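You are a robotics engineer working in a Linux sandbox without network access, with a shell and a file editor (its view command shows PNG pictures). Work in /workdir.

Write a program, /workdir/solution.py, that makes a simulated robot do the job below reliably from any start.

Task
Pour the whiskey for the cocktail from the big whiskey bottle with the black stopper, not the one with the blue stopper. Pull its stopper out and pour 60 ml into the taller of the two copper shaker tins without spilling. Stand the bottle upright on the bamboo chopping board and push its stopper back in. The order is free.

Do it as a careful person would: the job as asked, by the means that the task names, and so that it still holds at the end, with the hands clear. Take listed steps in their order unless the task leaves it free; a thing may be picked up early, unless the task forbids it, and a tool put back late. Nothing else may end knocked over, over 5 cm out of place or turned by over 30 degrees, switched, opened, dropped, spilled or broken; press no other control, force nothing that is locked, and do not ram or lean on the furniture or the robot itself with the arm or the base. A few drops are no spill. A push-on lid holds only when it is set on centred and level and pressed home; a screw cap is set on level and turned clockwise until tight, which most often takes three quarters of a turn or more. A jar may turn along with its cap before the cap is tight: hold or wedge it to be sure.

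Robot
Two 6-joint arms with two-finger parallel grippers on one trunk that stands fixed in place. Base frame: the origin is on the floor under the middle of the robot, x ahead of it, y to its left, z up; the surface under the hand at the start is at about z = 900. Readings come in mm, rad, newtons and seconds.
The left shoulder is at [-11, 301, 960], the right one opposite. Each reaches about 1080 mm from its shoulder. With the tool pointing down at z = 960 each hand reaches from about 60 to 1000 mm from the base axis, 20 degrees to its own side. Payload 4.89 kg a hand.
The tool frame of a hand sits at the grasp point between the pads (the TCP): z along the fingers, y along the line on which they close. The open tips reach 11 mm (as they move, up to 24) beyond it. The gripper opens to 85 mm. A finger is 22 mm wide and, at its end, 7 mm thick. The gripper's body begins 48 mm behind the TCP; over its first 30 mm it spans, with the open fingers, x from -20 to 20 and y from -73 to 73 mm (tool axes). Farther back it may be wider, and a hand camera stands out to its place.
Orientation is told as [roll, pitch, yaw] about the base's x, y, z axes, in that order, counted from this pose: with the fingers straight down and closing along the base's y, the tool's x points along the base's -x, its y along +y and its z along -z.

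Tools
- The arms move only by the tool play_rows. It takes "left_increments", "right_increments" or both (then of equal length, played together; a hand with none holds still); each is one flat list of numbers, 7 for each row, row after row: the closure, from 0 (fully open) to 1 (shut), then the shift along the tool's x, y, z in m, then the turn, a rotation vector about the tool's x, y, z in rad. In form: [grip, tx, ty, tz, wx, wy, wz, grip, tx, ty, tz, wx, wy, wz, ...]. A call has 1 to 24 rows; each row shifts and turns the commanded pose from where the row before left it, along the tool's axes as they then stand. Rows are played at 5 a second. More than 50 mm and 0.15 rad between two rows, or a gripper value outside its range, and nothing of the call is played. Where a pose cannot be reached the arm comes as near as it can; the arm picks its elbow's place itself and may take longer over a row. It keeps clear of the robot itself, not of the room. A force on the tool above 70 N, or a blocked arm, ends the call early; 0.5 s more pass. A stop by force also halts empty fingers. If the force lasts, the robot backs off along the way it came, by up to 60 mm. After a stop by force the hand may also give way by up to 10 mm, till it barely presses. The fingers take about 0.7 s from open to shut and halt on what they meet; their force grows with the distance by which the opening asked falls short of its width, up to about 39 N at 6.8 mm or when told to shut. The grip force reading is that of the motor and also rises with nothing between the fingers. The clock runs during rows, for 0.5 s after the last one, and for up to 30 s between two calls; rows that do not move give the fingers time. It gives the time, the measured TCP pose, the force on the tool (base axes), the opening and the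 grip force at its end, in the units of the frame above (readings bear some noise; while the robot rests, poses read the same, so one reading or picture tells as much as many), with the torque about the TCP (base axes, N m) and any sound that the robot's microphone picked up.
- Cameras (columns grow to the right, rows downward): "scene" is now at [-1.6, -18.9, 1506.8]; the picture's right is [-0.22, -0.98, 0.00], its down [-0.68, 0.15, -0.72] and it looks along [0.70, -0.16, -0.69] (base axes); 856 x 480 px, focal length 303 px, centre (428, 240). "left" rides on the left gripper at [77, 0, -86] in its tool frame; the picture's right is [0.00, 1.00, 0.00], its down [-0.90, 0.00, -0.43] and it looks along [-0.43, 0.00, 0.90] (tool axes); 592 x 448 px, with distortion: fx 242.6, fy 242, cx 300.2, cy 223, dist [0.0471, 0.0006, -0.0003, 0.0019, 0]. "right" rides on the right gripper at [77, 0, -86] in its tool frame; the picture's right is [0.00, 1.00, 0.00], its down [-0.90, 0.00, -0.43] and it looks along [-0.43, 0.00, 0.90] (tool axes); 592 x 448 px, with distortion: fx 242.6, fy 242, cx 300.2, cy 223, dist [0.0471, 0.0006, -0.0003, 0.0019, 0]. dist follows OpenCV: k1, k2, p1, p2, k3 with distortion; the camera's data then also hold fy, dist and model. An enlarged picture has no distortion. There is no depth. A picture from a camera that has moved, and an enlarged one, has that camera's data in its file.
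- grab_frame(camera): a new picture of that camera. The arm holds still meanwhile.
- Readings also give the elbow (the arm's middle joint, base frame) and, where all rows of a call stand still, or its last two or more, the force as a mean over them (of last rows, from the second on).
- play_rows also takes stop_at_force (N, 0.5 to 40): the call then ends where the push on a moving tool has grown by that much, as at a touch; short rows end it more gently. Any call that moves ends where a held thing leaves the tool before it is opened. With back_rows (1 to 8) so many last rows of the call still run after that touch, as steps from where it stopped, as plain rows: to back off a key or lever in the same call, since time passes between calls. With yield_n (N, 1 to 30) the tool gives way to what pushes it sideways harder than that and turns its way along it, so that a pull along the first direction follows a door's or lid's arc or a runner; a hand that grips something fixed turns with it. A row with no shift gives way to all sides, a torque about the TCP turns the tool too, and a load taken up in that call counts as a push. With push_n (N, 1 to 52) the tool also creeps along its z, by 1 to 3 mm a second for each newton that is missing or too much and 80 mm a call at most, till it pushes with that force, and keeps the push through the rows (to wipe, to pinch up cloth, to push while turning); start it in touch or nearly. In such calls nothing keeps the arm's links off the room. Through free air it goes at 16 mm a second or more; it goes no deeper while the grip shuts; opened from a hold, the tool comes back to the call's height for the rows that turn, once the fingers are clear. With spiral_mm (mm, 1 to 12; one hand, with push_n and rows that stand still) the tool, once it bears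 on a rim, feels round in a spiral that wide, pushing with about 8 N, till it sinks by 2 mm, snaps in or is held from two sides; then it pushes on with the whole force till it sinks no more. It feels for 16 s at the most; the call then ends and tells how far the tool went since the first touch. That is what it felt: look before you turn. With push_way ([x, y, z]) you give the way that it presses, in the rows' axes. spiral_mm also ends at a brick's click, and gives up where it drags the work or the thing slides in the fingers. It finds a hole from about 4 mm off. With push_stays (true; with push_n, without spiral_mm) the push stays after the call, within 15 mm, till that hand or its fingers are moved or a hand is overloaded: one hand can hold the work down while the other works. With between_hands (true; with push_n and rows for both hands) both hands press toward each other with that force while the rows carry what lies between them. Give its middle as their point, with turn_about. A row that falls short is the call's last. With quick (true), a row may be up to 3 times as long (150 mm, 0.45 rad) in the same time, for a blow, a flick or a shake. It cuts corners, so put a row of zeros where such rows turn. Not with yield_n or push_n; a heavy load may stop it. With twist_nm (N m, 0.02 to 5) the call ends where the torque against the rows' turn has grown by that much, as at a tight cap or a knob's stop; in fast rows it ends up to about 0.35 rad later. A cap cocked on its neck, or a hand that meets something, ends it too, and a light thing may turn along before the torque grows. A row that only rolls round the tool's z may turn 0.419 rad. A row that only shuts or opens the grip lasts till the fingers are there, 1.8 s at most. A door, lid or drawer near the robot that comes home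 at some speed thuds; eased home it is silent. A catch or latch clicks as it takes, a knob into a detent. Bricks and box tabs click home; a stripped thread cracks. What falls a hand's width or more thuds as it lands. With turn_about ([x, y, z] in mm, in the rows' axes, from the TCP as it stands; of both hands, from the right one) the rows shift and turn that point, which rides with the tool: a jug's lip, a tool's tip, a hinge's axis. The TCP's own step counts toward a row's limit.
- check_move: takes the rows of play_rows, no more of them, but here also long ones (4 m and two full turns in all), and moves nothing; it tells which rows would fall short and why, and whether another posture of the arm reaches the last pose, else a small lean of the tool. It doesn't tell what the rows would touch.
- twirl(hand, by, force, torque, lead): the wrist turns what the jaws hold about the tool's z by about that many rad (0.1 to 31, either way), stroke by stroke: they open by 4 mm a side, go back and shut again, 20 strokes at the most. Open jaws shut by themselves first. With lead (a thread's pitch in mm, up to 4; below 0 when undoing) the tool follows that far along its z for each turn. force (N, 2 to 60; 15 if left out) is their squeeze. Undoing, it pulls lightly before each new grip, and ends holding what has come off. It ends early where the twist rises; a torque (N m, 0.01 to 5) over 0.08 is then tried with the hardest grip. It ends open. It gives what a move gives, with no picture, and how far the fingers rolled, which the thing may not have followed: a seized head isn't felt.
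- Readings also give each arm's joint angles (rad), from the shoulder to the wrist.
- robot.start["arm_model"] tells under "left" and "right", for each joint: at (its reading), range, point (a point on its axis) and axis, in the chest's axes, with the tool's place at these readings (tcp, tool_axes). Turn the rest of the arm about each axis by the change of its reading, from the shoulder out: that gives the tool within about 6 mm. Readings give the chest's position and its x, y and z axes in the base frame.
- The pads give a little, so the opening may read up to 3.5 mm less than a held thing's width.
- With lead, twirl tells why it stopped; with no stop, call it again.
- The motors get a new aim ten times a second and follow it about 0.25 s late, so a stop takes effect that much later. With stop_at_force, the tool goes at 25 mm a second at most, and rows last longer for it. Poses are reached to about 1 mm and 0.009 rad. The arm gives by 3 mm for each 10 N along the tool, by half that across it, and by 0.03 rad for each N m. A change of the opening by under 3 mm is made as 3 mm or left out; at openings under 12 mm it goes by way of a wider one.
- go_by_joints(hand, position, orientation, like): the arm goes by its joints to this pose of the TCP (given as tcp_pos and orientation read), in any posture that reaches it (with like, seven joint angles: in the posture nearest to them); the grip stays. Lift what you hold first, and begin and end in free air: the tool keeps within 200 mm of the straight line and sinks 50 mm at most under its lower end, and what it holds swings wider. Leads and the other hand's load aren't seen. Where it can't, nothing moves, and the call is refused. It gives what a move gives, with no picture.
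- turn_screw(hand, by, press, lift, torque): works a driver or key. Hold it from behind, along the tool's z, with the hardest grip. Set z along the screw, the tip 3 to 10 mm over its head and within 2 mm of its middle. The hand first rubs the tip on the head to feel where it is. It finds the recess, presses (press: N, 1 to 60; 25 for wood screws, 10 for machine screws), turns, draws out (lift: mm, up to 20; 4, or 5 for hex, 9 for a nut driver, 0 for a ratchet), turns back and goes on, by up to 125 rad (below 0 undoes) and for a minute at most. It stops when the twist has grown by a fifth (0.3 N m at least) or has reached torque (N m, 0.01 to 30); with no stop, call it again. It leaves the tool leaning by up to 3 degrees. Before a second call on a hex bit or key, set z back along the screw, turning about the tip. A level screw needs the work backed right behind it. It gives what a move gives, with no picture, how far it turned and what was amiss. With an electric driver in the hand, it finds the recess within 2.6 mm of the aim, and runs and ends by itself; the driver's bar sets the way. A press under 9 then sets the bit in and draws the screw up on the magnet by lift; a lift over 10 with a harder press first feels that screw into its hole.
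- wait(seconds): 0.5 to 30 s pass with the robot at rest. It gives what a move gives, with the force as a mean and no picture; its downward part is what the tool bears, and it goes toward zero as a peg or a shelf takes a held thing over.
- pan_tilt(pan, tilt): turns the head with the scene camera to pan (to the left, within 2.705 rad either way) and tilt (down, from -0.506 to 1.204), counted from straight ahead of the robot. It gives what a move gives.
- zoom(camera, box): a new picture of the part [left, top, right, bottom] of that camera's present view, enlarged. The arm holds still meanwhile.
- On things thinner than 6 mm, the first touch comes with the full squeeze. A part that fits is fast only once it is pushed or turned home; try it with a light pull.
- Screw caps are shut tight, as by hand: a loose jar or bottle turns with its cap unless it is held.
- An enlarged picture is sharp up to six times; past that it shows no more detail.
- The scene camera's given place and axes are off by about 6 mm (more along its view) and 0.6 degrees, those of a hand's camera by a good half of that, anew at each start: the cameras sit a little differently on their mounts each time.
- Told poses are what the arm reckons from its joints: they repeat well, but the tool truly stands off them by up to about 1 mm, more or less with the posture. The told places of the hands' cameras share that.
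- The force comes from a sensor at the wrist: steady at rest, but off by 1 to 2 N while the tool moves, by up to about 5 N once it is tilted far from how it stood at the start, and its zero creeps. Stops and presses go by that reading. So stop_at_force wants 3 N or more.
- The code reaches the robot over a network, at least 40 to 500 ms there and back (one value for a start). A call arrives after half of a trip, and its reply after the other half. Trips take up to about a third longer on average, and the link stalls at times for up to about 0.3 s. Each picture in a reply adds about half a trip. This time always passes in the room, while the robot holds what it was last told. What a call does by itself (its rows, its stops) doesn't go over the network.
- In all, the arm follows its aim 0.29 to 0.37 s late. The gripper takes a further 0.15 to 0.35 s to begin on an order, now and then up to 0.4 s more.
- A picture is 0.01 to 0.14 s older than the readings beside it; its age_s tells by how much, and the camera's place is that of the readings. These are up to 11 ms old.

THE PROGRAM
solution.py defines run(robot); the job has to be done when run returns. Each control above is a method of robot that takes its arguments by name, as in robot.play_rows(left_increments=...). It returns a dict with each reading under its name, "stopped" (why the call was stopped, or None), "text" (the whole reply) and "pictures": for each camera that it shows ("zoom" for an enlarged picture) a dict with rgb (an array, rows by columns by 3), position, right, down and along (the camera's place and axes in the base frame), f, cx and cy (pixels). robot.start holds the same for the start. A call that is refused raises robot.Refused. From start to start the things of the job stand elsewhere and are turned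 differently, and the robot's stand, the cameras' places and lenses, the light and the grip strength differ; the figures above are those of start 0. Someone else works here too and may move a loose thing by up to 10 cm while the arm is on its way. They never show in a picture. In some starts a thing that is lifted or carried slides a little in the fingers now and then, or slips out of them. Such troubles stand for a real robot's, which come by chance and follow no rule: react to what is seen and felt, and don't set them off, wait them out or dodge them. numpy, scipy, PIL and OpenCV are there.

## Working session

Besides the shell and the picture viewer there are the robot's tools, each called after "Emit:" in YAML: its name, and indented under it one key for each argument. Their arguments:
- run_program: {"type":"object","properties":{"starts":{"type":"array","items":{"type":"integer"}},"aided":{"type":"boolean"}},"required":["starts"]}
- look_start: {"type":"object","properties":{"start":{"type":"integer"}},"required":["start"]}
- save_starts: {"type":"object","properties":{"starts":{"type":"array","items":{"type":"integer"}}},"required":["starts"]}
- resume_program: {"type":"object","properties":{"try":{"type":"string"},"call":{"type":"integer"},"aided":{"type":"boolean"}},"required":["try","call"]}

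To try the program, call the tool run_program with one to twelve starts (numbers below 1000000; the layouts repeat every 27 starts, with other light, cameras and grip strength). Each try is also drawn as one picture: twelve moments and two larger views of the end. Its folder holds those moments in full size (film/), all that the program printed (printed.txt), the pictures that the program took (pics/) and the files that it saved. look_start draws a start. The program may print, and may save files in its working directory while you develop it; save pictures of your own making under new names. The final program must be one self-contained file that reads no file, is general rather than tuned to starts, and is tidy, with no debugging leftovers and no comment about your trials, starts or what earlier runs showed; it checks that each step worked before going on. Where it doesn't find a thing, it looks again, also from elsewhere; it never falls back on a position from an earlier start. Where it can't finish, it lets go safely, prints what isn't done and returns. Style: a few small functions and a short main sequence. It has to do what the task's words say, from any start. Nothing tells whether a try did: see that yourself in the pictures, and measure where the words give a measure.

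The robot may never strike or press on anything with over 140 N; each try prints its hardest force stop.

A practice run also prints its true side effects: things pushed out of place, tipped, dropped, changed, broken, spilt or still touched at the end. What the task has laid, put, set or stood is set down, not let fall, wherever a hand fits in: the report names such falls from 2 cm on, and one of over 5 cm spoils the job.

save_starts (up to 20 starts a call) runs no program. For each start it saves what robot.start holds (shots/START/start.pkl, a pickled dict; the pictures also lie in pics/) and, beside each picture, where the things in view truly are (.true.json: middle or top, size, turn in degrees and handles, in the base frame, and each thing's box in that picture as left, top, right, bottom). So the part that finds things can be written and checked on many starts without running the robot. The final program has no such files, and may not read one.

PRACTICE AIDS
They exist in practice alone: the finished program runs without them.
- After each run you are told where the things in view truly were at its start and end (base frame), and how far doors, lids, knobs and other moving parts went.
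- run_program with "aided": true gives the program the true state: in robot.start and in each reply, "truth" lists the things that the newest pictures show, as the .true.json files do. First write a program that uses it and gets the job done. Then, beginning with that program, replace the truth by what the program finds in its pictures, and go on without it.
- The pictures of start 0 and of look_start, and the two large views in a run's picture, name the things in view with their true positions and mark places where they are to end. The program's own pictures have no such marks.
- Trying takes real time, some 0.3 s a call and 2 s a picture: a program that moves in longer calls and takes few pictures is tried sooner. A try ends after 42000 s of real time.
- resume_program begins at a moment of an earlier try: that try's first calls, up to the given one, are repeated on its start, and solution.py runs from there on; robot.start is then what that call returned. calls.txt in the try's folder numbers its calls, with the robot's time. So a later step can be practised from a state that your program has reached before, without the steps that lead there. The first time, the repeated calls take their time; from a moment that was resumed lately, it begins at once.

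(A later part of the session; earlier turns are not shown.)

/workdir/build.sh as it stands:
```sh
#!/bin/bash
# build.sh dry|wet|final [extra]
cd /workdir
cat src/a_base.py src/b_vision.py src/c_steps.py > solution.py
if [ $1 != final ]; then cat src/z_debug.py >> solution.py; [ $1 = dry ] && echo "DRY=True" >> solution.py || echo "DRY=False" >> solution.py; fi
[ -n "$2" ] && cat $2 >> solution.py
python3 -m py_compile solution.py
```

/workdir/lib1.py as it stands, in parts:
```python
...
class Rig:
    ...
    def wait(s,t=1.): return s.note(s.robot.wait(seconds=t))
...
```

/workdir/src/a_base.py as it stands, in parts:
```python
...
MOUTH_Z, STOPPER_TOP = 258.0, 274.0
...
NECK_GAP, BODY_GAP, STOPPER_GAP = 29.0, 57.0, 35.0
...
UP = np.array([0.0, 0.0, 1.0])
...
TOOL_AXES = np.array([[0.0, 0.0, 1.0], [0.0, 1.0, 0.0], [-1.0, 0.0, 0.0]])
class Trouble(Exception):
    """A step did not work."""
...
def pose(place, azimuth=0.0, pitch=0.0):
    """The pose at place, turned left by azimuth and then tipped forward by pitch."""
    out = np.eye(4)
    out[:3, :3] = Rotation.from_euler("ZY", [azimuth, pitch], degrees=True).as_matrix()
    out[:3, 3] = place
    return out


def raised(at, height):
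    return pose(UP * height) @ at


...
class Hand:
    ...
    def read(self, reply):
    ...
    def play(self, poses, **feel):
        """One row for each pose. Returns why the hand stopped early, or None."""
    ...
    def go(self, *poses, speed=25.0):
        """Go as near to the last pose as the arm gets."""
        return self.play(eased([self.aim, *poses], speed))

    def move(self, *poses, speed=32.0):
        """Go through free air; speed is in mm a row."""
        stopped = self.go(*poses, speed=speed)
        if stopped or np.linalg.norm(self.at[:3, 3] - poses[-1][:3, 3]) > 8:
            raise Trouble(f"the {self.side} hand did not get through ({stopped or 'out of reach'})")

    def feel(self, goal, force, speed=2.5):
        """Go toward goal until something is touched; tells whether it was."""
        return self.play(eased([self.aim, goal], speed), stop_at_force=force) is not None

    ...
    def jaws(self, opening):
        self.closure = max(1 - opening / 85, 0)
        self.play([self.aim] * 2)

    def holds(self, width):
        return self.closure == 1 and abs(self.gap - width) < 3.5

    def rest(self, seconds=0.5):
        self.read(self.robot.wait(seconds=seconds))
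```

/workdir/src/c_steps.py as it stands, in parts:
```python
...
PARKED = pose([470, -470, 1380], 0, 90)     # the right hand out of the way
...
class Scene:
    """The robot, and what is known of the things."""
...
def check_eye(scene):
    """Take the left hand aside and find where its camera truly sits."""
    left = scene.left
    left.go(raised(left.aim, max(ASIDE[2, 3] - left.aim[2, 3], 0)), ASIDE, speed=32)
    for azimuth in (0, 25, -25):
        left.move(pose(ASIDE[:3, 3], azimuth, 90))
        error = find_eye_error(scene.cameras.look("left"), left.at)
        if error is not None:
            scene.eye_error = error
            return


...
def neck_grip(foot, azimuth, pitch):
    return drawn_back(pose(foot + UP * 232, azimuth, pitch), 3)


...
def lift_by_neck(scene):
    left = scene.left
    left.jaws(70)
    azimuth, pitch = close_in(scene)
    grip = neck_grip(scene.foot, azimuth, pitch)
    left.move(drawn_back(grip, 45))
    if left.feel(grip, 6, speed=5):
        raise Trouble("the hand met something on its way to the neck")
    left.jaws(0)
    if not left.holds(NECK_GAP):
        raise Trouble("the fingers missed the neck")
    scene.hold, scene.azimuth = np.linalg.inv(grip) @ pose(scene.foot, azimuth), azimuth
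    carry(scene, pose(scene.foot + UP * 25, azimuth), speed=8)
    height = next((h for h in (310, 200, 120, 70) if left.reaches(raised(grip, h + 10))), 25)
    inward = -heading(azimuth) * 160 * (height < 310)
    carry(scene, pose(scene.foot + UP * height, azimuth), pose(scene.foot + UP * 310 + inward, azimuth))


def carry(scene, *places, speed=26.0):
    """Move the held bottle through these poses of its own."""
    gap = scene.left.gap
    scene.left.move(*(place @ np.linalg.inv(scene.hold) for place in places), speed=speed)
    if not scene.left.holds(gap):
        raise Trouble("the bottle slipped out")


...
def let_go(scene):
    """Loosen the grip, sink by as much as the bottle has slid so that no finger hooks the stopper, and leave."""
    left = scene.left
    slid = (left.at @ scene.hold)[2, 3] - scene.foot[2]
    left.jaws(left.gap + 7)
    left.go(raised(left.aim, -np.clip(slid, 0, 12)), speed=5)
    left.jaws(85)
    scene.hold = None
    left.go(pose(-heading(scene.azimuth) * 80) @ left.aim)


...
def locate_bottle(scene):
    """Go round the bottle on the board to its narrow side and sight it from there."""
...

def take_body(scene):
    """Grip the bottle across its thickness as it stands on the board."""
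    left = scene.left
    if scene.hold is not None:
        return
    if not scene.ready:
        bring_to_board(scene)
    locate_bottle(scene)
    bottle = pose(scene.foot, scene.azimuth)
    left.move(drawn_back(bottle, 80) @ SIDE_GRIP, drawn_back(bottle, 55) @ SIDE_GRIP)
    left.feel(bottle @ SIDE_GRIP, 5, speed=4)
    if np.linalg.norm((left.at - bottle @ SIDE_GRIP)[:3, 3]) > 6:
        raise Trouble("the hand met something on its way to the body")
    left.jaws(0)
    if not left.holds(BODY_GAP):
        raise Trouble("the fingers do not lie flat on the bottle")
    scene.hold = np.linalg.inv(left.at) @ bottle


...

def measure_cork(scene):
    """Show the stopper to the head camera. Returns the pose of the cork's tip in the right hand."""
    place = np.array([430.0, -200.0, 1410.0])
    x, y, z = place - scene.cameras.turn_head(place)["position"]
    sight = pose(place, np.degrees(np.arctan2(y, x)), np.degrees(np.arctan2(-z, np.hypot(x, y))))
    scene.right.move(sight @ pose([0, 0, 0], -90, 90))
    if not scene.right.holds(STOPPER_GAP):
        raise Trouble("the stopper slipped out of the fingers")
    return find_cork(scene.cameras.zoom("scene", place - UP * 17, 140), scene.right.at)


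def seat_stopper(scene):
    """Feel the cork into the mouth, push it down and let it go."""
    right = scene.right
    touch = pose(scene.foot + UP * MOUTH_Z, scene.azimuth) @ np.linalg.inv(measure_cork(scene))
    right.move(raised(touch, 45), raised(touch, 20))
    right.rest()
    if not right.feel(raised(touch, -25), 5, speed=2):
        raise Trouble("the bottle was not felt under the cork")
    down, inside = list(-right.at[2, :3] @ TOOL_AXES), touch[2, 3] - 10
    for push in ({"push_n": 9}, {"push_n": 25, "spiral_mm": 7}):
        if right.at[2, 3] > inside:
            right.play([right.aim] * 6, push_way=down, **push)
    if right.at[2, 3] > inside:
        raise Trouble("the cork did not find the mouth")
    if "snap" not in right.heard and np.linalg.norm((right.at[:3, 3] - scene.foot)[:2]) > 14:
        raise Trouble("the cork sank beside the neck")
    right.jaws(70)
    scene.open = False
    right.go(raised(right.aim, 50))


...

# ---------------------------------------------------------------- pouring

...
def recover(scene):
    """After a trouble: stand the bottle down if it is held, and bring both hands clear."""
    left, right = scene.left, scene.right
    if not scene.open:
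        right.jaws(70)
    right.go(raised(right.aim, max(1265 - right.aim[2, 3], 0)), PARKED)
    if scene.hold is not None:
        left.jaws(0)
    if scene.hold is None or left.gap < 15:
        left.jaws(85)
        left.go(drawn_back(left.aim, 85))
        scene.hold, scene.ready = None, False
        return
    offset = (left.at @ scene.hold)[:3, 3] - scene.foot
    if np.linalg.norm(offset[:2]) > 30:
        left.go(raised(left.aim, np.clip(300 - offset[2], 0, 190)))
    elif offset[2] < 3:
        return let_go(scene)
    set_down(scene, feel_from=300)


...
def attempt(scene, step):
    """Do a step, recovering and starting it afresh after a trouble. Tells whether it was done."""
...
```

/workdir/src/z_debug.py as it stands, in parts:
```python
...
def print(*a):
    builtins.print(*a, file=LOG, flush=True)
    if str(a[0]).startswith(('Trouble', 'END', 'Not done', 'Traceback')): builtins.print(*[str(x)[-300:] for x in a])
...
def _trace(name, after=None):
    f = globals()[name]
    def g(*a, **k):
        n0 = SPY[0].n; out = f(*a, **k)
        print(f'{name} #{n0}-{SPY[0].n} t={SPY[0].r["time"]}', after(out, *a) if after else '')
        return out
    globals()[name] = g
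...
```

View /tmp/m.png

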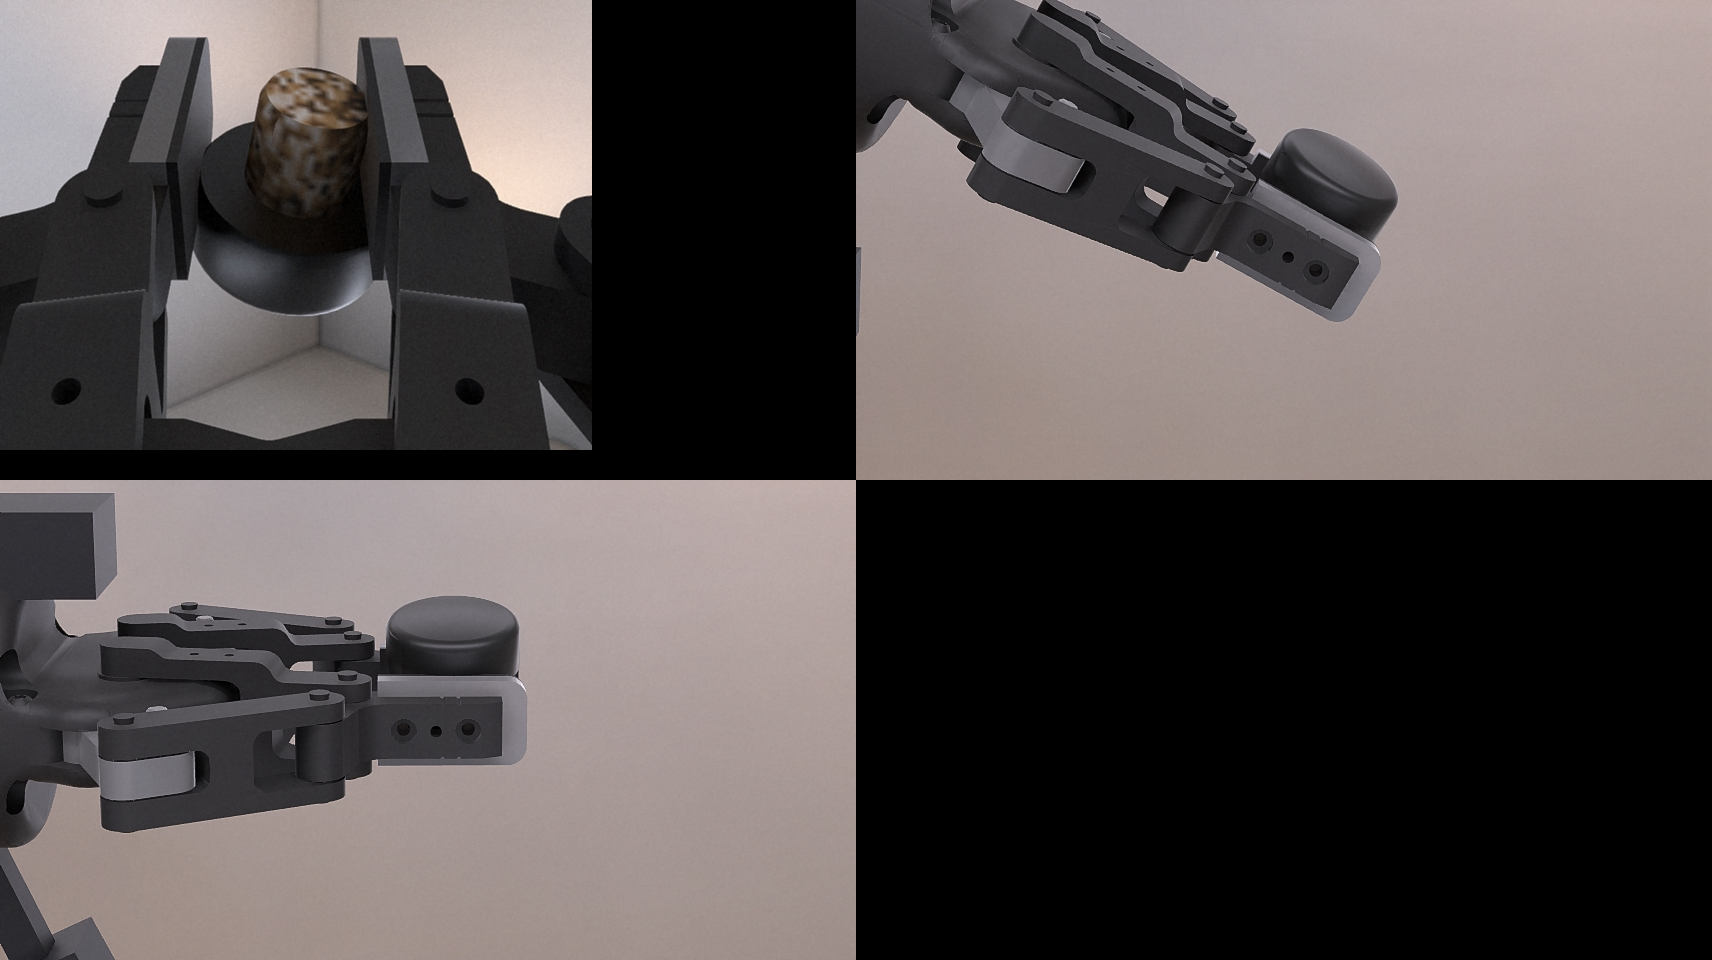

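```bash
cd /workdir && python3 - <<'E'
import glob,re,numpy as np
a=[];b=[]
for f in glob.glob('runs/0[12]*/log.txt'):
    t=open(f).read()
    for m in re.finditer(r'shut left (\d+\.\d) \[([^\]]*)\]',t):
        if 25<float(m[1])<33: a.append(float(m[2].split()[2]))
    for m in re.finditer(r"'stop_at_force': 5\} left \[[^\]]*, 118\d\.\d\] F \[([^\]]*)\] gap (2\d|30)\.\d \{\}",t):
        b.append(float(m[1].split(',')[2]))
print(len(a),np.percentile(a,[0,2,50,98,100]),len(b),np.percentile(b,[0,2,50,98,100]))
E
python3 - <<'E'
p='/workdir/src/c_steps.py'; s=open(p).read()
s=s.replace('''    carry(scene, pose(scene.foot + UP * height, azimuth), pose(scene.foot + UP * 310 + inward, azimuth))
''','''    carry(scene, pose(scene.foot + UP * height, azimuth), pose(scene.foot + UP * 310 + inward, azimuth))
    if not left.is_laden():
        raise Trouble("the bottle has slipped away under its stopper")
''')
s=s.replace('''    take_body(scene)
    right = scene.right
    grip = pose(scene.foot + UP * (STOPPER_TOP + 3), scene.azimuth, 90)
''','''    take_body(scene)
    if scene.open:
        return
    right = scene.right
    grip = pose(scene.foot + UP * (STOPPER_TOP + 3), scene.azimuth, 90)
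''')
s=s.replace('''def measure_cork(scene):''','''def take_over_stopper(scene):
    """Take a stopper that rides on the left hand's fingers, its bottle gone, into the right hand."""
    left, right = scene.left, scene.right
    level = pose([460, -20, 1240], -60)
    grip = level @ pose([6, 0, 33], 0, 90)
    left.move(raised(left.aim, max(1240 - left.aim[2, 3], 0)), level, speed=18)
    right.move(raised(grip, 40), grip)
    right.jaws(0)
    left.jaws(60)
    scene.open, scene.hold, scene.ready = True, None, False
    right.move(raised(grip, 40), PARKED)
    if not right.holds(STOPPER_GAP):
        raise Trouble("the fingers missed the stopper")


def measure_cork(scene):''')
s=s.replace('''    if np.linalg.norm(offset[:2]) > 30:
        left.go(''','''    if left.gap < STOPPER_GAP + 3 and offset[2] > 20 and not left.is_laden():
        return take_over_stopper(scene)
    if np.linalg.norm(offset[:2]) > 30:
        left.go(''')
open(p,'w').write(s)
p='/workdir/src/a_base.py'; s=open(p).read()
s=s.replace('''        self.read(self.robot.wait(seconds=seconds))
''','''        self.read(self.robot.wait(seconds=seconds))

    def is_laden(self):
        """Tells whether the hand bears a bottle's weight."""
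        self.rest()
        return self.force[2] < -4
''')
open(p,'w').write(s)
E
cat > /tmp/extra.py <<'E'

_init2 = Scene.__init__
def _i2(self, robot):
    robot.start = dict(robot.start, pictures={c: robot.grab_frame(camera=c)['pictures'][c] for c in ('scene', 'left', 'right')})
    _init2(self, robot)
    import pickle
    self.cameras.white = WHITE
    self.left.closure = 1; self.foot = np.array([820.2, 11.3, 900]); self.azimuth = -45
    self.hold = np.linalg.inv(neck_grip(self.foot, -45, 30)) @ pose(self.foot, -45)
    attempt(self, recover)
Scene.__init__ = _i2
_trace('take_over_stopper', lambda o, s: (s.right.gap, s.right.force))
E
python3 - <<'E'
import numpy as np
from PIL import Image
w={}
for c in ('scene','left','right'):
    rgb=np.array(Image.open(f'/workdir/runs/031_start78/pics/000_{c}.png').convert('RGB')).reshape(-1,3).astype(np.float32)
    rgb=rgb[rgb.max(1)<252]; w[c]=np.median(rgb[rgb.min(1)>=np.percentile(rgb.min(1),85)],axis=0).tolist()
open('/tmp/extra.py','a').write(f"WHITE = {{k: np.array(v, np.float32) for k, v in {w}.items()}}\n")
E
./build.sh dry /tmp/extra.py
```

```text
107 [-9.5   -9.3    0.5    4.068  4.8  ] 66 [-14.   -13.15 -10.2   -6.7   -6.1 ]
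```

Emit:
resume_program:
  try: "031_start78"
  call: 21
  aided: true

```text
start 78: the program ran to its end; ended at 467 s after 227 calls; force stops 0; side effects: none; picture: runs/033_start78/film.png
truly, at the start (base frame, mm): rye whiskey bottle middle [821.0, 12.0, 1029.0], turned 77.0 degrees; large copper shaker tin middle [456.0, -153.0, 988.0], turned 88.0 degrees; chopping board top [578.0, 192.0, 918.0], turned 88.0 degrees; bitters cap middle [620.0, -96.0, 1062.0], turned 112.0 degrees; part-peeled orange middle [591.0, 237.0, 955.0], turned 90.0 degrees; bitters bottle middle [620.0, -96.0, 984.0], turned 112.0 degrees; half-lifted orange peel middle [618.0, 213.0, 968.0], turned 90.0 degrees; torn orange end middle [532.0, -17.0, 917.0], turned 90.0 degrees; bamboo chopping board middle [578.0, 192.0, 909.0], turned 88.0 degrees
truly, at the end (base frame, mm): rye whiskey bottle middle [490.0, 111.0, 1047.0], turned 115.0 degrees; large copper shaker tin middle [456.0, -153.0, 988.0], turned 88.0 degrees; chopping board top [578.0, 192.0, 918.0], turned 88.0 degrees; part-peeled orange middle [591.0, 237.0, 955.0], turned 90.0 degrees; bamboo chopping board middle [578.0, 192.0, 909.0], turned 88.0 degrees; half-lifted orange peel middle [618.0, 213.0, 968.0], turned 90.0 degrees; cork stopper middle [490.0, 111.0, 1176.0], turned 69.0 degrees; orange peel middle [651.0, 201.0, 923.0]; torn orange end middle [532.0, -17.0, 917.0], turned 90.0 degrees; bitters cap middle [620.0, -96.0, 1062.0], turned 112.0 degrees; bitters bottle middle [620.0, -96.0, 984.0], turned 112.0 degrees; small copper shaker tin middle [475.0, -515.0, 964.0], turned 90.0 degrees; black muddler middle [590.0, -575.0, 1004.0], turned 90.0 degrees; tall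 copper jigger middle [600.0, -465.0, 961.0], turned 90.0 degrees
Trouble: the fingers missed the neck
Trouble: the cork did not find the mouth
Trouble: the cork did not find the mouth
Trouble: the cork did not find the mouth
Trouble: the stopper slipped out of the fingers
Trouble: the stopper slipped out of the fingers
Not done: standing the bottle on the board with its stopper pushed back in.
END poured 0.4 heard  ([490.0, 111.0, 1176.0], 0)
```

```bash
cd /workdir && cut -c1-200 runs/033_start78/log.txt | grep -v "outline\|tin_stays\|view_error"
```

```text
   shut left 29.0 [ 1.7 -0.2  2. ]
   shut right 35.3 [2.7 1.4 1.3]
take_over_stopper #7-13 t=54.4 (34.6, array([ 0.4, -0.3, -0.8]))
find_eye_error #17-17 t=62.5 [-33.4   2.8 -17.5]
   #19 t=63.6 in right [27.1  1.1  0.7] tilt 8 yaw 126.0 gap 34.6
survey #17-20 t=63.6 ('err', array([16.,  5.]), [array([ 810., -152.,  900.]), array([615., -89., 900.])])
plan_neck_grip #21-22 t=65.6 (-45, 30)
sight_bottle #23-25 t=69.4 (42.4, 'err', array([-23.1,  21.4]), ([819.0, 14.0, 1029.0], 80.0, 0))
plan_neck_grip #25-26 t=69.4 (-45, 30)
sight_bottle #27-29 t=71.3 (1.2, 'err', array([-21.9,  21.2]), ([819.0, 14.0, 1029.0], 80.0, 0))
sight_bottle #30-32 t=73.5 (0.3, 'err', array([-22.2,  21.1]), ([819.0, 14.0, 1029.0], 80.0, 0))
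   #34 t=78.0 play_rows {'stop_at_force': 6} left [795.5, 36.8, 1133.7] F [1.6, -0.3, 2.5] gap 70.0 {}
   shut left 0.0 [1.  1.  3.2]
Trouble: the fingers missed the neck
find_eye_error #41-41 t=91.3 [-7.4  1.9  0.6]
survey #41-44 t=92.5 ('err', array([17.,  6.]), [array([ 810., -152.,  900.]), array([620., -89., 900.])])
plan_neck_grip #45-46 t=94.4 (-45, 30)
sight_bottle #47-49 t=98.2 (19.1, 'err', array([-1. , -0.5]), ([818.0, 13.0, 1029.0], 81.0, 0))
plan_neck_grip #49-50 t=98.2 (-45, 30)
sight_bottle #51-53 t=99.9 (1.5, 'err', array([ 0.4, -1.3]), ([818.0, 13.0, 1029.0], 81.0, 0))
sight_bottle #54-56 t=102.1 (1.8, 'err', array([-0.9, -0.1]), ([818.0, 13.0, 1029.0], 81.0, 0))
   #58 t=106.7 play_rows {'stop_at_force': 6} left [816.6, 14.5, 1133.7] F [1.2, 0.1, 2.9] gap 70.0 {}
   shut left 29.7 [1.6 0.2 3. ]
   #65 t=116.4 in left [ 53.3   0.9 -90. ] tilt 0 yaw 81.0 gap 29.7
measure_turn #63-71 t=127.9 (-53.0, 'true', -52.0)
choose_place #71-74 t=129.5 (array([497., 105., 918.]), -65, -12.0)
   #78 t=144.2 play_rows {'stop_at_force': 5} left [494.9, 105.7, 1180.4] F [-0.7, -0.2, -9.0] gap 28.7 {}
   #79 t=147.9 play_rows {'stop_at_force': 5} left [494.3, 105.7, 1158.2] F [0.9, 0.3, -5.5] gap 28.7 {'stopped': 'stopped in row 16 touch'}
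set_down #74-85 t=158.6 
sight_bottle #86-88 t=161.9 (4.1, 'err', array([-2.2,  1.6]), ([496.0, 106.0, 1047.0], 119.0, 0))
locate_bottle #85-88 t=161.9 ('err', array([-2.2,  1.6]))
   #90 t=168.3 play_rows {'stop_at_force': 5} left [485.1, 126.8, 1022.5] F [2.7, 0.4, 2.4] gap 85.0 {}
   shut left 58.1 [3.  0.9 3.3]
draw_stopper #38-91 t=170.6 
   #93 t=171.9 in left [12.8  1.2 31.7] tilt 0 yaw 119.0 gap 58.1
read_ullage #100-105 t=187.1 ('ullage', 103.01, 'ml', 0.0, 'hold', array([13.7, -0.5, 30.2]), 'true', array([13. ,  0.7, 31.5]))
find_lean #111-111 t=195.5 ('lean', 0.5, 'believed', 67.88, 'true', ([456.0, -23.0, 1079.0], 98.0, 68))
tip #112 start 82.03 beyond 4.34 poured 0.0
read_ullage #114-119 t=210.8 ('ullage', 103.1, 'ml', 0.4, 'hold', array([13.6, -1. , 30.5]), 'true', array([13.5,  0.6, 31.4]))
   #122 t=221.7 play_rows {'stop_at_force': 5} left [483.6, 129.6, 1052.8] F [2.9, 0.2, -8.3] gap 56.7 {}
   #123 t=225.1 play_rows {'stop_at_force': 5} left [483.7, 129.7, 1032.3] F [3.0, 0.8, -6.6] gap 56.7 {'stopped': 'stopped in row 14 touch'}
set_down #119-129 t=235.4 
sight_bottle #130-132 t=237.3 (6.3, 'err', array([-2. ,  1.6]), ([492.0, 111.0, 1047.0], 115.0, 0))
locate_bottle #129-132 t=237.3 ('err', array([-2. ,  1.6]))
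   #134 t=243.8 play_rows {'stop_at_force': 5} left [481.0, 131.7, 1022.0] F [2.7, 0.4, 2.7] gap 85.0 {}
   shut left 56.7 [3.8 0.3 3.4]
measure_cork #135-139 t=252.6 ('tip', array([35.,  0.,  1.]), 'middle', array([18.5,  0. ,  1.1]), 'tilt', 0.5, 'true', (array([26.9,  0.5,  1.6]), 11))
   #142 t=260.6 play_rows {'stop_at_force': 5} right [490.5, 113.8, 1219.5] F [0.5, -0.2, -0.4] gap 34.3 {'stopped': 'stopped in row 10 touch'}
   #143 t=262.5 play_rows {'push_n': 9} right [490.5, 113.5, 1219.1] F [1.8, 0.0, 5.6] gap 34.3 {}
   #144 t=270.1 play_rows {'push_n': 25, 'spiral_mm': 7} right [489.0, 112.0, 1203.3] F [2.3, -0.1, -0.2] gap 34.3 {'stopped': 'stopped in row 6 (right hand): it sank and bears again, or is held from 
Trouble: the cork did not find the mouth
   #145 t=275.6 play_rows {} right [471.9, -375.3, 1359.3] F [0.8, 0.1, -0.2] gap 34.3 {'heard': 'pop'}
   shut left 56.7 [3.5 1.6 2.7]
sight_bottle #152-154 t=286.9 (1.3, 'err', array([-1.7,  0.3]), ([492.0, 111.0, 1047.0], 115.0, 0))
locate_bottle #151-154 t=286.9 ('err', array([-1.7,  0.3]))
   #156 t=293.3 play_rows {'stop_at_force': 5} left [481.0, 130.7, 1021.3] F [2.7, 0.2, 2.6] gap 85.0 {}
   shut left 57.0 [3.3 0.3 3.3]
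measure_cork #157-161 t=301.9 ('tip', array([35.,  0.,  0.]), 'middle', array([18.5,  0. ,  0.6]), 'tilt', 2.0, 'true', (array([27.3,  0.3,  1.5]), 16))
   #164 t=311.4 play_rows {'stop_at_force': 5} right [490.1, 113.3, 1205.2] F [1.7, -0.2, 0.9] gap 33.9 {'stopped': 'stopped in row 18 touch'}
   #165 t=313.3 play_rows {'push_n': 9} right [489.7, 112.8, 1204.4] F [1.3, 1.3, 8.7] gap 33.9 {}
   #166 t=330.3 play_rows {'push_n': 25, 'spiral_mm': 7} right [484.2, 111.1, 1205.3] F [7.7, 0.3, 6.6] gap 33.9 {'the right tool went since the first touch': [-5.5, -1.9, 0.9]}
Trouble: the cork did not find the mouth
   shut left 56.7 [4.  2.3 2.8]
sight_bottle #174-176 t=347.1 (1.6, 'err', array([-2.2,  0.8]), ([492.0, 112.0, 1047.0], 115.0, 0))
locate_bottle #173-176 t=347.1 ('err', array([-2.2,  0.8]))
   #178 t=353.5 play_rows {'stop_at_force': 5} left [481.0, 133.7, 1021.2] F [2.4, 0.3, 2.6] gap 85.0 {}
   shut left 56.7 [2.9 0.4 3.4]
   #181 t=357.0 in left [13.7  0.7 33.5] tilt 0 yaw 115.0 gap 56.7
   #183 t=362.1 in right [32.8  0.1  1.3] tilt 18 yaw 17.0 gap 33.2
measure_cork #179-183 t=362.1 ('tip', array([35.,  0.,  0.]), 'middle', array([18.5,  0. ,  0.6]), 'tilt', 2.0, 'true', (array([32.8,  0.1,  1.3]), 18))
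   #186 t=370.4 play_rows {'stop_at_force': 5} right [490.1, 114.6, 1215.6] F [0.9, -0.1, 0.4] gap 0.0 {'stopped': 'stopped in row 12 (right hand): the held thing left the tool; the commanded pose is 
   #187 t=372.3 play_rows {'push_n': 9} right [490.2, 114.9, 1215.3] F [0.6, 0.9, 11.4] gap 0.0 {}
   #188 t=389.3 play_rows {'push_n': 25, 'spiral_mm': 7} right [486.7, 119.4, 1215.8] F [-2.0, -0.2, 9.6] gap 0.0 {'the right tool went since the first touch': [-3.5, 4.5, 0.1]}
Trouble: the cork did not find the mouth
   shut left 56.7 [2.8 1.3 3.1]
   #197 t=406.1 in right [201.8 582.4  22.6] tilt 0 yaw 69.0 gap 0.0
sight_bottle #196-198 t=406.1 (1.2, 'err', array([-2.6,  2. ]), ([492.0, 112.0, 1047.0], 115.0, 0))
locate_bottle #195-198 t=406.1 ('err', array([-2.6,  2. ]))
   #200 t=412.5 play_rows {'stop_at_force': 5} left [480.5, 134.9, 1020.4] F [2.9, 0.1, 2.4] gap 85.0 {}
   shut left 56.7 [2.9 0.4 3.5]
Trouble: the stopper slipped out of the fingers
   shut left 56.7 [2.6 1.1 3.2]
sight_bottle #212-214 t=437.3 (1.4, 'err', array([-1.3, -0.4]), ([491.0, 113.0, 1047.0], 115.0, 0))
locate_bottle #211-214 t=437.3 ('err', array([-1.3, -0.4]))
   #216 t=443.8 play_rows {'stop_at_force': 5} left [480.5, 131.8, 1022.5] F [3.1, 0.2, 2.6] gap 85.0 {}
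   shut left 56.7 [4.1 2.  3.1]
   #219 t=447.4 in left [12.5  0.4 31.7] tilt 0 yaw 116.0 gap 56.7
Trouble: the stopper slipped out of the fingers
   shut left 56.7 [ 3.3 -0.   3.2]
Measured out: 0 ml.
Not done: standing the bottle on the board with its stopper pushed back in.
END poured 0.4 heard  ([490.0, 111.0, 1176.0], 0)
```

```bash
cd /workdir && grep "#144" runs/033_start78/log.txt | cut -c150-500; python3 - <<'E'
p='/workdir/src/a_base.py'; s=open(p).read()
old=s[s.index("\n    def is_laden(self):"):s.index("        return self.force[2] < -4\n")+len("        return self.force[2] < -4\n")]
s=s.replace(old,'')
open(p,'w').write(s)

p='/workdir/src/c_steps.py'; s=open(p).read()
def rep(a,b):
    global s
    assert s.count(a)==1,(a,s.count(a)); s=s.replace(a,b)
rep('''    if not left.is_laden():
        raise Trouble("the bottle has slipped away under its stopper")
''','''    if only_stopper_in(left):
        raise Trouble("the bottle has slipped away under its stopper")


def only_stopper_in(hand):
    """Tells whether a raised hand has lost the bottle's weight and kept the stopper."""
    return "pop" in hand.heard and hand.gap < STOPPER_GAP + 3 and hand.force[2] > -3.5
''')
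rep('''    if left.gap < STOPPER_GAP + 3 and offset[2] > 20 and not left.is_laden():
''','''    if offset[2] > 20 and only_stopper_in(left):
''')
rep('''pose([6, 0, 33], 0, 90)''','''pose([6, 0, 31], 0, 90)''')
rep('''    left.jaws(60)
    scene.open, scene.hold, scene.ready = True, None, False
''','''    left.jaws(85)
    scene.open, scene.hold, scene.ready, left.heard = True, None, False, ""
''')
rep('''        if error is not None:
            scene.eye_error''','''        if error is not None and np.linalg.norm(error) < 20:
            scene.eye_error''')
old=s[s.index("def seat_stopper(scene):"):s.index("# ---------------------------------------------------------------- pouring")]
new='''def snapped(hand):
    return hand.heard.rfind("snap") > hand.heard.rfind("pop")


def seat_stopper(scene):
    """Feel the cork into the mouth, push it down and let it go."""
    right = scene.right
    touch = pose(scene.foot + UP * MOUTH_Z, scene.azimuth) @ np.linalg.inv(measure_cork(scene))
    right.move(raised(touch, 45), raised(touch, 20))
    right.rest()
    if not right.feel(raised(touch, -25), 5, speed=2):
        raise Trouble("the bottle was not felt under the cork")
    pushes = [{"push_n": 9}, {"push_n": 25, "spiral_mm": 7}]
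    while right.at[2, 3] > touch[2, 3] - 10 and not snapped(right):
        if not pushes or not right.holds(STOPPER_GAP):
            raise Trouble("the cork did not find the mouth")
        right.play([right.aim] * 6, push_way=list(-right.at[2, :3] @ TOOL_AXES), **pushes.pop(0))
    if not snapped(right) and np.linalg.norm((right.at[:3, 3] - scene.foot)[:2]) > 14:
        raise Trouble("the cork sank beside the neck")
    right.jaws(70)
    scene.open = False
    right.go(raised(right.aim, 50))


def push_stopper(scene):
    right = scene.right
    scene.open = scene.open and right.holds(STOPPER_GAP)    # else it has to be seen in the neck
    take_body(scene)
    if scene.open:
        seat_stopper(scene)
    if not snapped(right):
        top = pose(scene.foot + UP * (STOPPER_TOP + 24), scene.azimuth, 90)
        right.move(raised(top, 35))
        right.jaws(0)
        right.feel(raised(top, -10), 5, speed=2)
        right.play([right.aim] * 10, push_n=50)
        right.go(raised(top, 35))
    if not snapped(right):
        raise Trouble("the stopper did not snap home")
    right.go(PARKED, speed=32)
    let_go(scene)
    locate_bottle(scene)


'''
s=s.replace(old,new)
open(p,'w').write(s)
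E
cat >> /tmp/extra.py <<'E'
_i3 = Scene.__init__
def _rec(scene, _r=recover):
    if not hasattr(scene, 'once'): scene.once = 1; scene.left.heard = 'pop'
    return _r(scene)
recover = _rec
E
./build.sh dry /tmp/extra.py; grep -h "'push_n': 50" runs/0[12]*/log.txt | cut -c1-170 | tail -8; grep -c "'push_n': 50" runs/02[1-7]*/log.txt | grep -vc ":0"
```

```text
ht hand): it sank and bears again, or is held from two sides; the commanded pose is now the measured one', 'the right tool went since the first touch': [-1.3, -1.4, -15.9], 'heard': 'snap'}
   #117 t=227.5 play_rows {'push_n': 50} right [491.2, 3.1, 1216.0] F [-2.2, 1.5, 48.6] gap 0.0 {'heard': 'snap'}
   #117 t=202.0 play_rows {'push_n': 50} right [494.9, 12.4, 1215.5] F [1.6, 0.3, 50.1] gap 0.0 {'heard': 'snap'}
   #106 t=202.4 play_rows {'push_n': 50} right [482.8, 11.2, 1215.2] F [-2.7, -1.5, 47.1] gap 0.0 {'heard': 'snap'}
   #111 t=231.4 play_rows {'push_n': 50} right [486.1, 98.9, 1215.1] F [2.1, 0.7, 49.0] gap 0.0 {'heard': 'snap'}
   #114 t=225.0 play_rows {'push_n': 50} right [425.8, 103.5, 1215.9] F [-2.1, 2.7, 48.4] gap 0.0 {'heard': 'snap'}
   #135 t=259.1 play_rows {'push_n': 50} right [503.8, 46.2, 1215.8] F [-0.8, 1.0, 50.3] gap 0.0 {'heard': 'snap'}
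   #126 t=235.2 play_rows {'push_n': 50} right [484.1, 40.1, 1216.5] F [0.2, -0.5, 49.2] gap 0.0 {'heard': 'snap'}
   #152 t=260.7 play_rows {'push_n': 50} right [476.3, 26.7, 1215.5] F [-2.0, -0.9, 49.6] gap 0.0 {'heard': 'snap'}
19
```

Emit:
resume_program:
  try: "031_start78"
  call: 21
  aided: true

```text
start 78: the program ran to its end; ended at 258 s after 133 calls; force stops 0; side effects: none; picture: runs/034_start78/film.png
truly, at the start (base frame, mm): rye whiskey bottle middle [821.0, 12.0, 1029.0], turned 77.0 degrees; large copper shaker tin middle [456.0, -153.0, 988.0], turned 88.0 degrees; chopping board top [578.0, 192.0, 918.0], turned 88.0 degrees; bitters cap middle [620.0, -96.0, 1062.0], turned 112.0 degrees; part-peeled orange middle [591.0, 237.0, 955.0], turned 90.0 degrees; bitters bottle middle [620.0, -96.0, 984.0], turned 112.0 degrees; half-lifted orange peel middle [618.0, 213.0, 968.0], turned 90.0 degrees; torn orange end middle [532.0, -17.0, 917.0], turned 90.0 degrees; bamboo chopping board middle [578.0, 192.0, 909.0], turned 88.0 degrees
truly, at the end (base frame, mm): rye whiskey bottle middle [492.0, 107.0, 1047.0], turned 120.0 degrees; large copper shaker tin middle [456.0, -153.0, 988.0], turned 88.0 degrees; chopping board top [578.0, 192.0, 918.0], turned 88.0 degrees; cork stopper middle [492.0, 107.0, 1176.0], turned 73.0 degrees; part-peeled orange middle [591.0, 237.0, 955.0], turned 90.0 degrees; half-lifted orange peel middle [618.0, 213.0, 968.0], turned 90.0 degrees; bamboo chopping board middle [578.0, 192.0, 909.0], turned 88.0 degrees; orange peel middle [651.0, 201.0, 923.0]; torn orange end middle [532.0, -17.0, 917.0], turned 90.0 degrees; bitters cap middle [620.0, -96.0, 1062.0],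 turned 112.0 degrees; bitters bottle middle [620.0, -96.0, 984.0], turned 112.0 degrees; small copper shaker tin middle [475.0, -515.0, 964.0], turned 90.0 degrees; black muddler middle [590.0, -575.0, 1004.0], turned 90.0 degrees; tall copper jigger middle [600.0, -465.0, 961.0], turned 90.0 degrees
END poured 0.5 heard popsnap ([492.0, 107.0, 1176.0], 0)
```

```bash
cd /workdir && cut -c1-330 runs/034_start78/log.txt | grep -v "outline\|tin_stays\|view_error\|sight_b\|plan_neck\|left \[" 
```

```text
   shut left 29.0 [ 1.7 -0.2  2. ]
   shut right 34.6 [3.8 1.3 1.7]
take_over_stopper #6-12 t=52.6 (34.3, array([ 0.7,  0.4, -0.4]))
find_eye_error #16-16 t=60.4 [-7.4  1.7  0.5]
   #18 t=61.6 in right [23.2 -0.   1.8] tilt 5 yaw 132.0 gap 34.3
survey #16-19 t=61.6 ('err', array([16.,  5.]), [array([ 810., -152.,  900.]), array([620., -89., 900.])])
   shut left 29.7 [2.5 1.  2.9]
measure_turn #37-45 t=95.5 (-49.0, 'true', -49.0)
choose_place #45-48 t=97.1 (array([497., 105., 918.]), -60, -11.0)
set_down #48-59 t=125.5 
locate_bottle #59-62 t=128.6 ('err', array([-2. ,  1.6]))
   shut left 56.7 [2.7 0.5 3.6]
draw_stopper #13-65 t=137.5 
read_ullage #74-79 t=154.2 ('ullage', 102.41, 'ml', 0.0, 'hold', array([13.5,  0.2, 26.4]), 'true', array([14.1,  0.4, 27.6]))
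find_lean #85-85 t=162.6 ('lean', 1.1, 'believed', 67.62, 'true', ([456.0, -16.0, 1071.0], 91.0, 68))
tip #86 start 81.92 beyond 4.34 poured 0.0
read_ullage #88-98 t=181.7 ('ullage', 102.52, 'ml', 0.5, 'hold', array([20.4, -0.1, 17.9]), 'true', array([20.3, -0.2, 19.5]))
set_down #98-108 t=205.9 
locate_bottle #108-111 t=207.8 ('err', array([-2.3,  0.3]))
   shut left 56.7 [2.9 0.5 3.9]
measure_cork #114-118 t=223.1 ('tip', array([35. ,  0. ,  1.2]), 'middle', array([18.5,  0. ,  1.3]), 'tilt', 0.5, 'true', (array([22.5, -0.1,  1.6]), 12))
   #121 t=231.3 play_rows {'stop_at_force': 5} right [491.8, 109.1, 1214.9] F [0.0, 0.4, 0.0] gap 34.3 {'stopped': 'stopped in row 11 touch'}
   #122 t=233.3 play_rows {'push_n': 9} right [491.9, 109.0, 1214.7] F [-0.8, -0.9, 13.0] gap 34.3 {}
   #123 t=240.7 play_rows {'push_n': 25, 'spiral_mm': 7} right [489.4, 108.7, 1198.5] F [0.5, 1.8, 3.4] gap 34.3 {'stopped': 'stopped in row 6 (right hand): it sank and bears again, or is held from two sides; the commanded pose is now the measured one', 'the right tool went since the first touch': [-2.4, -0.3, -16.5], 'heard': '
locate_bottle #130-133 t=257.4 ('err', array([-2.4,  0.6]))
push_stopper #108-133 t=257.4 popsnap
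Measured out: 1 ml.
END poured 0.5 heard popsnap ([492.0, 107.0, 1176.0], 0)
```

```bash
cd /workdir && ./build.sh final && (python3 -m pyflakes solution.py 2>&1 | head; awk 'length>120{print FILENAME": "FNR}' solution.py; wc -l solution.py; python3 - <<'E'
import ast,re
src=open('solution.py').read(); t=ast.parse(src)
names=[n.name for n in ast.walk(t) if isinstance(n,(ast.FunctionDef,ast.ClassDef))]+[x.id for n in t.body if isinstance(n,ast.Assign) for tg in n.targets for x in ast.walk(tg) if isinstance(x,ast.Name)]
print('unused:',[n for n in names if len(re.findall(r'\b'+n+r'\b',src))<2])
E
); ./build.sh dry
```

```text
python3.13: No module named pyflakes
1006 solution.py
unused: []
```

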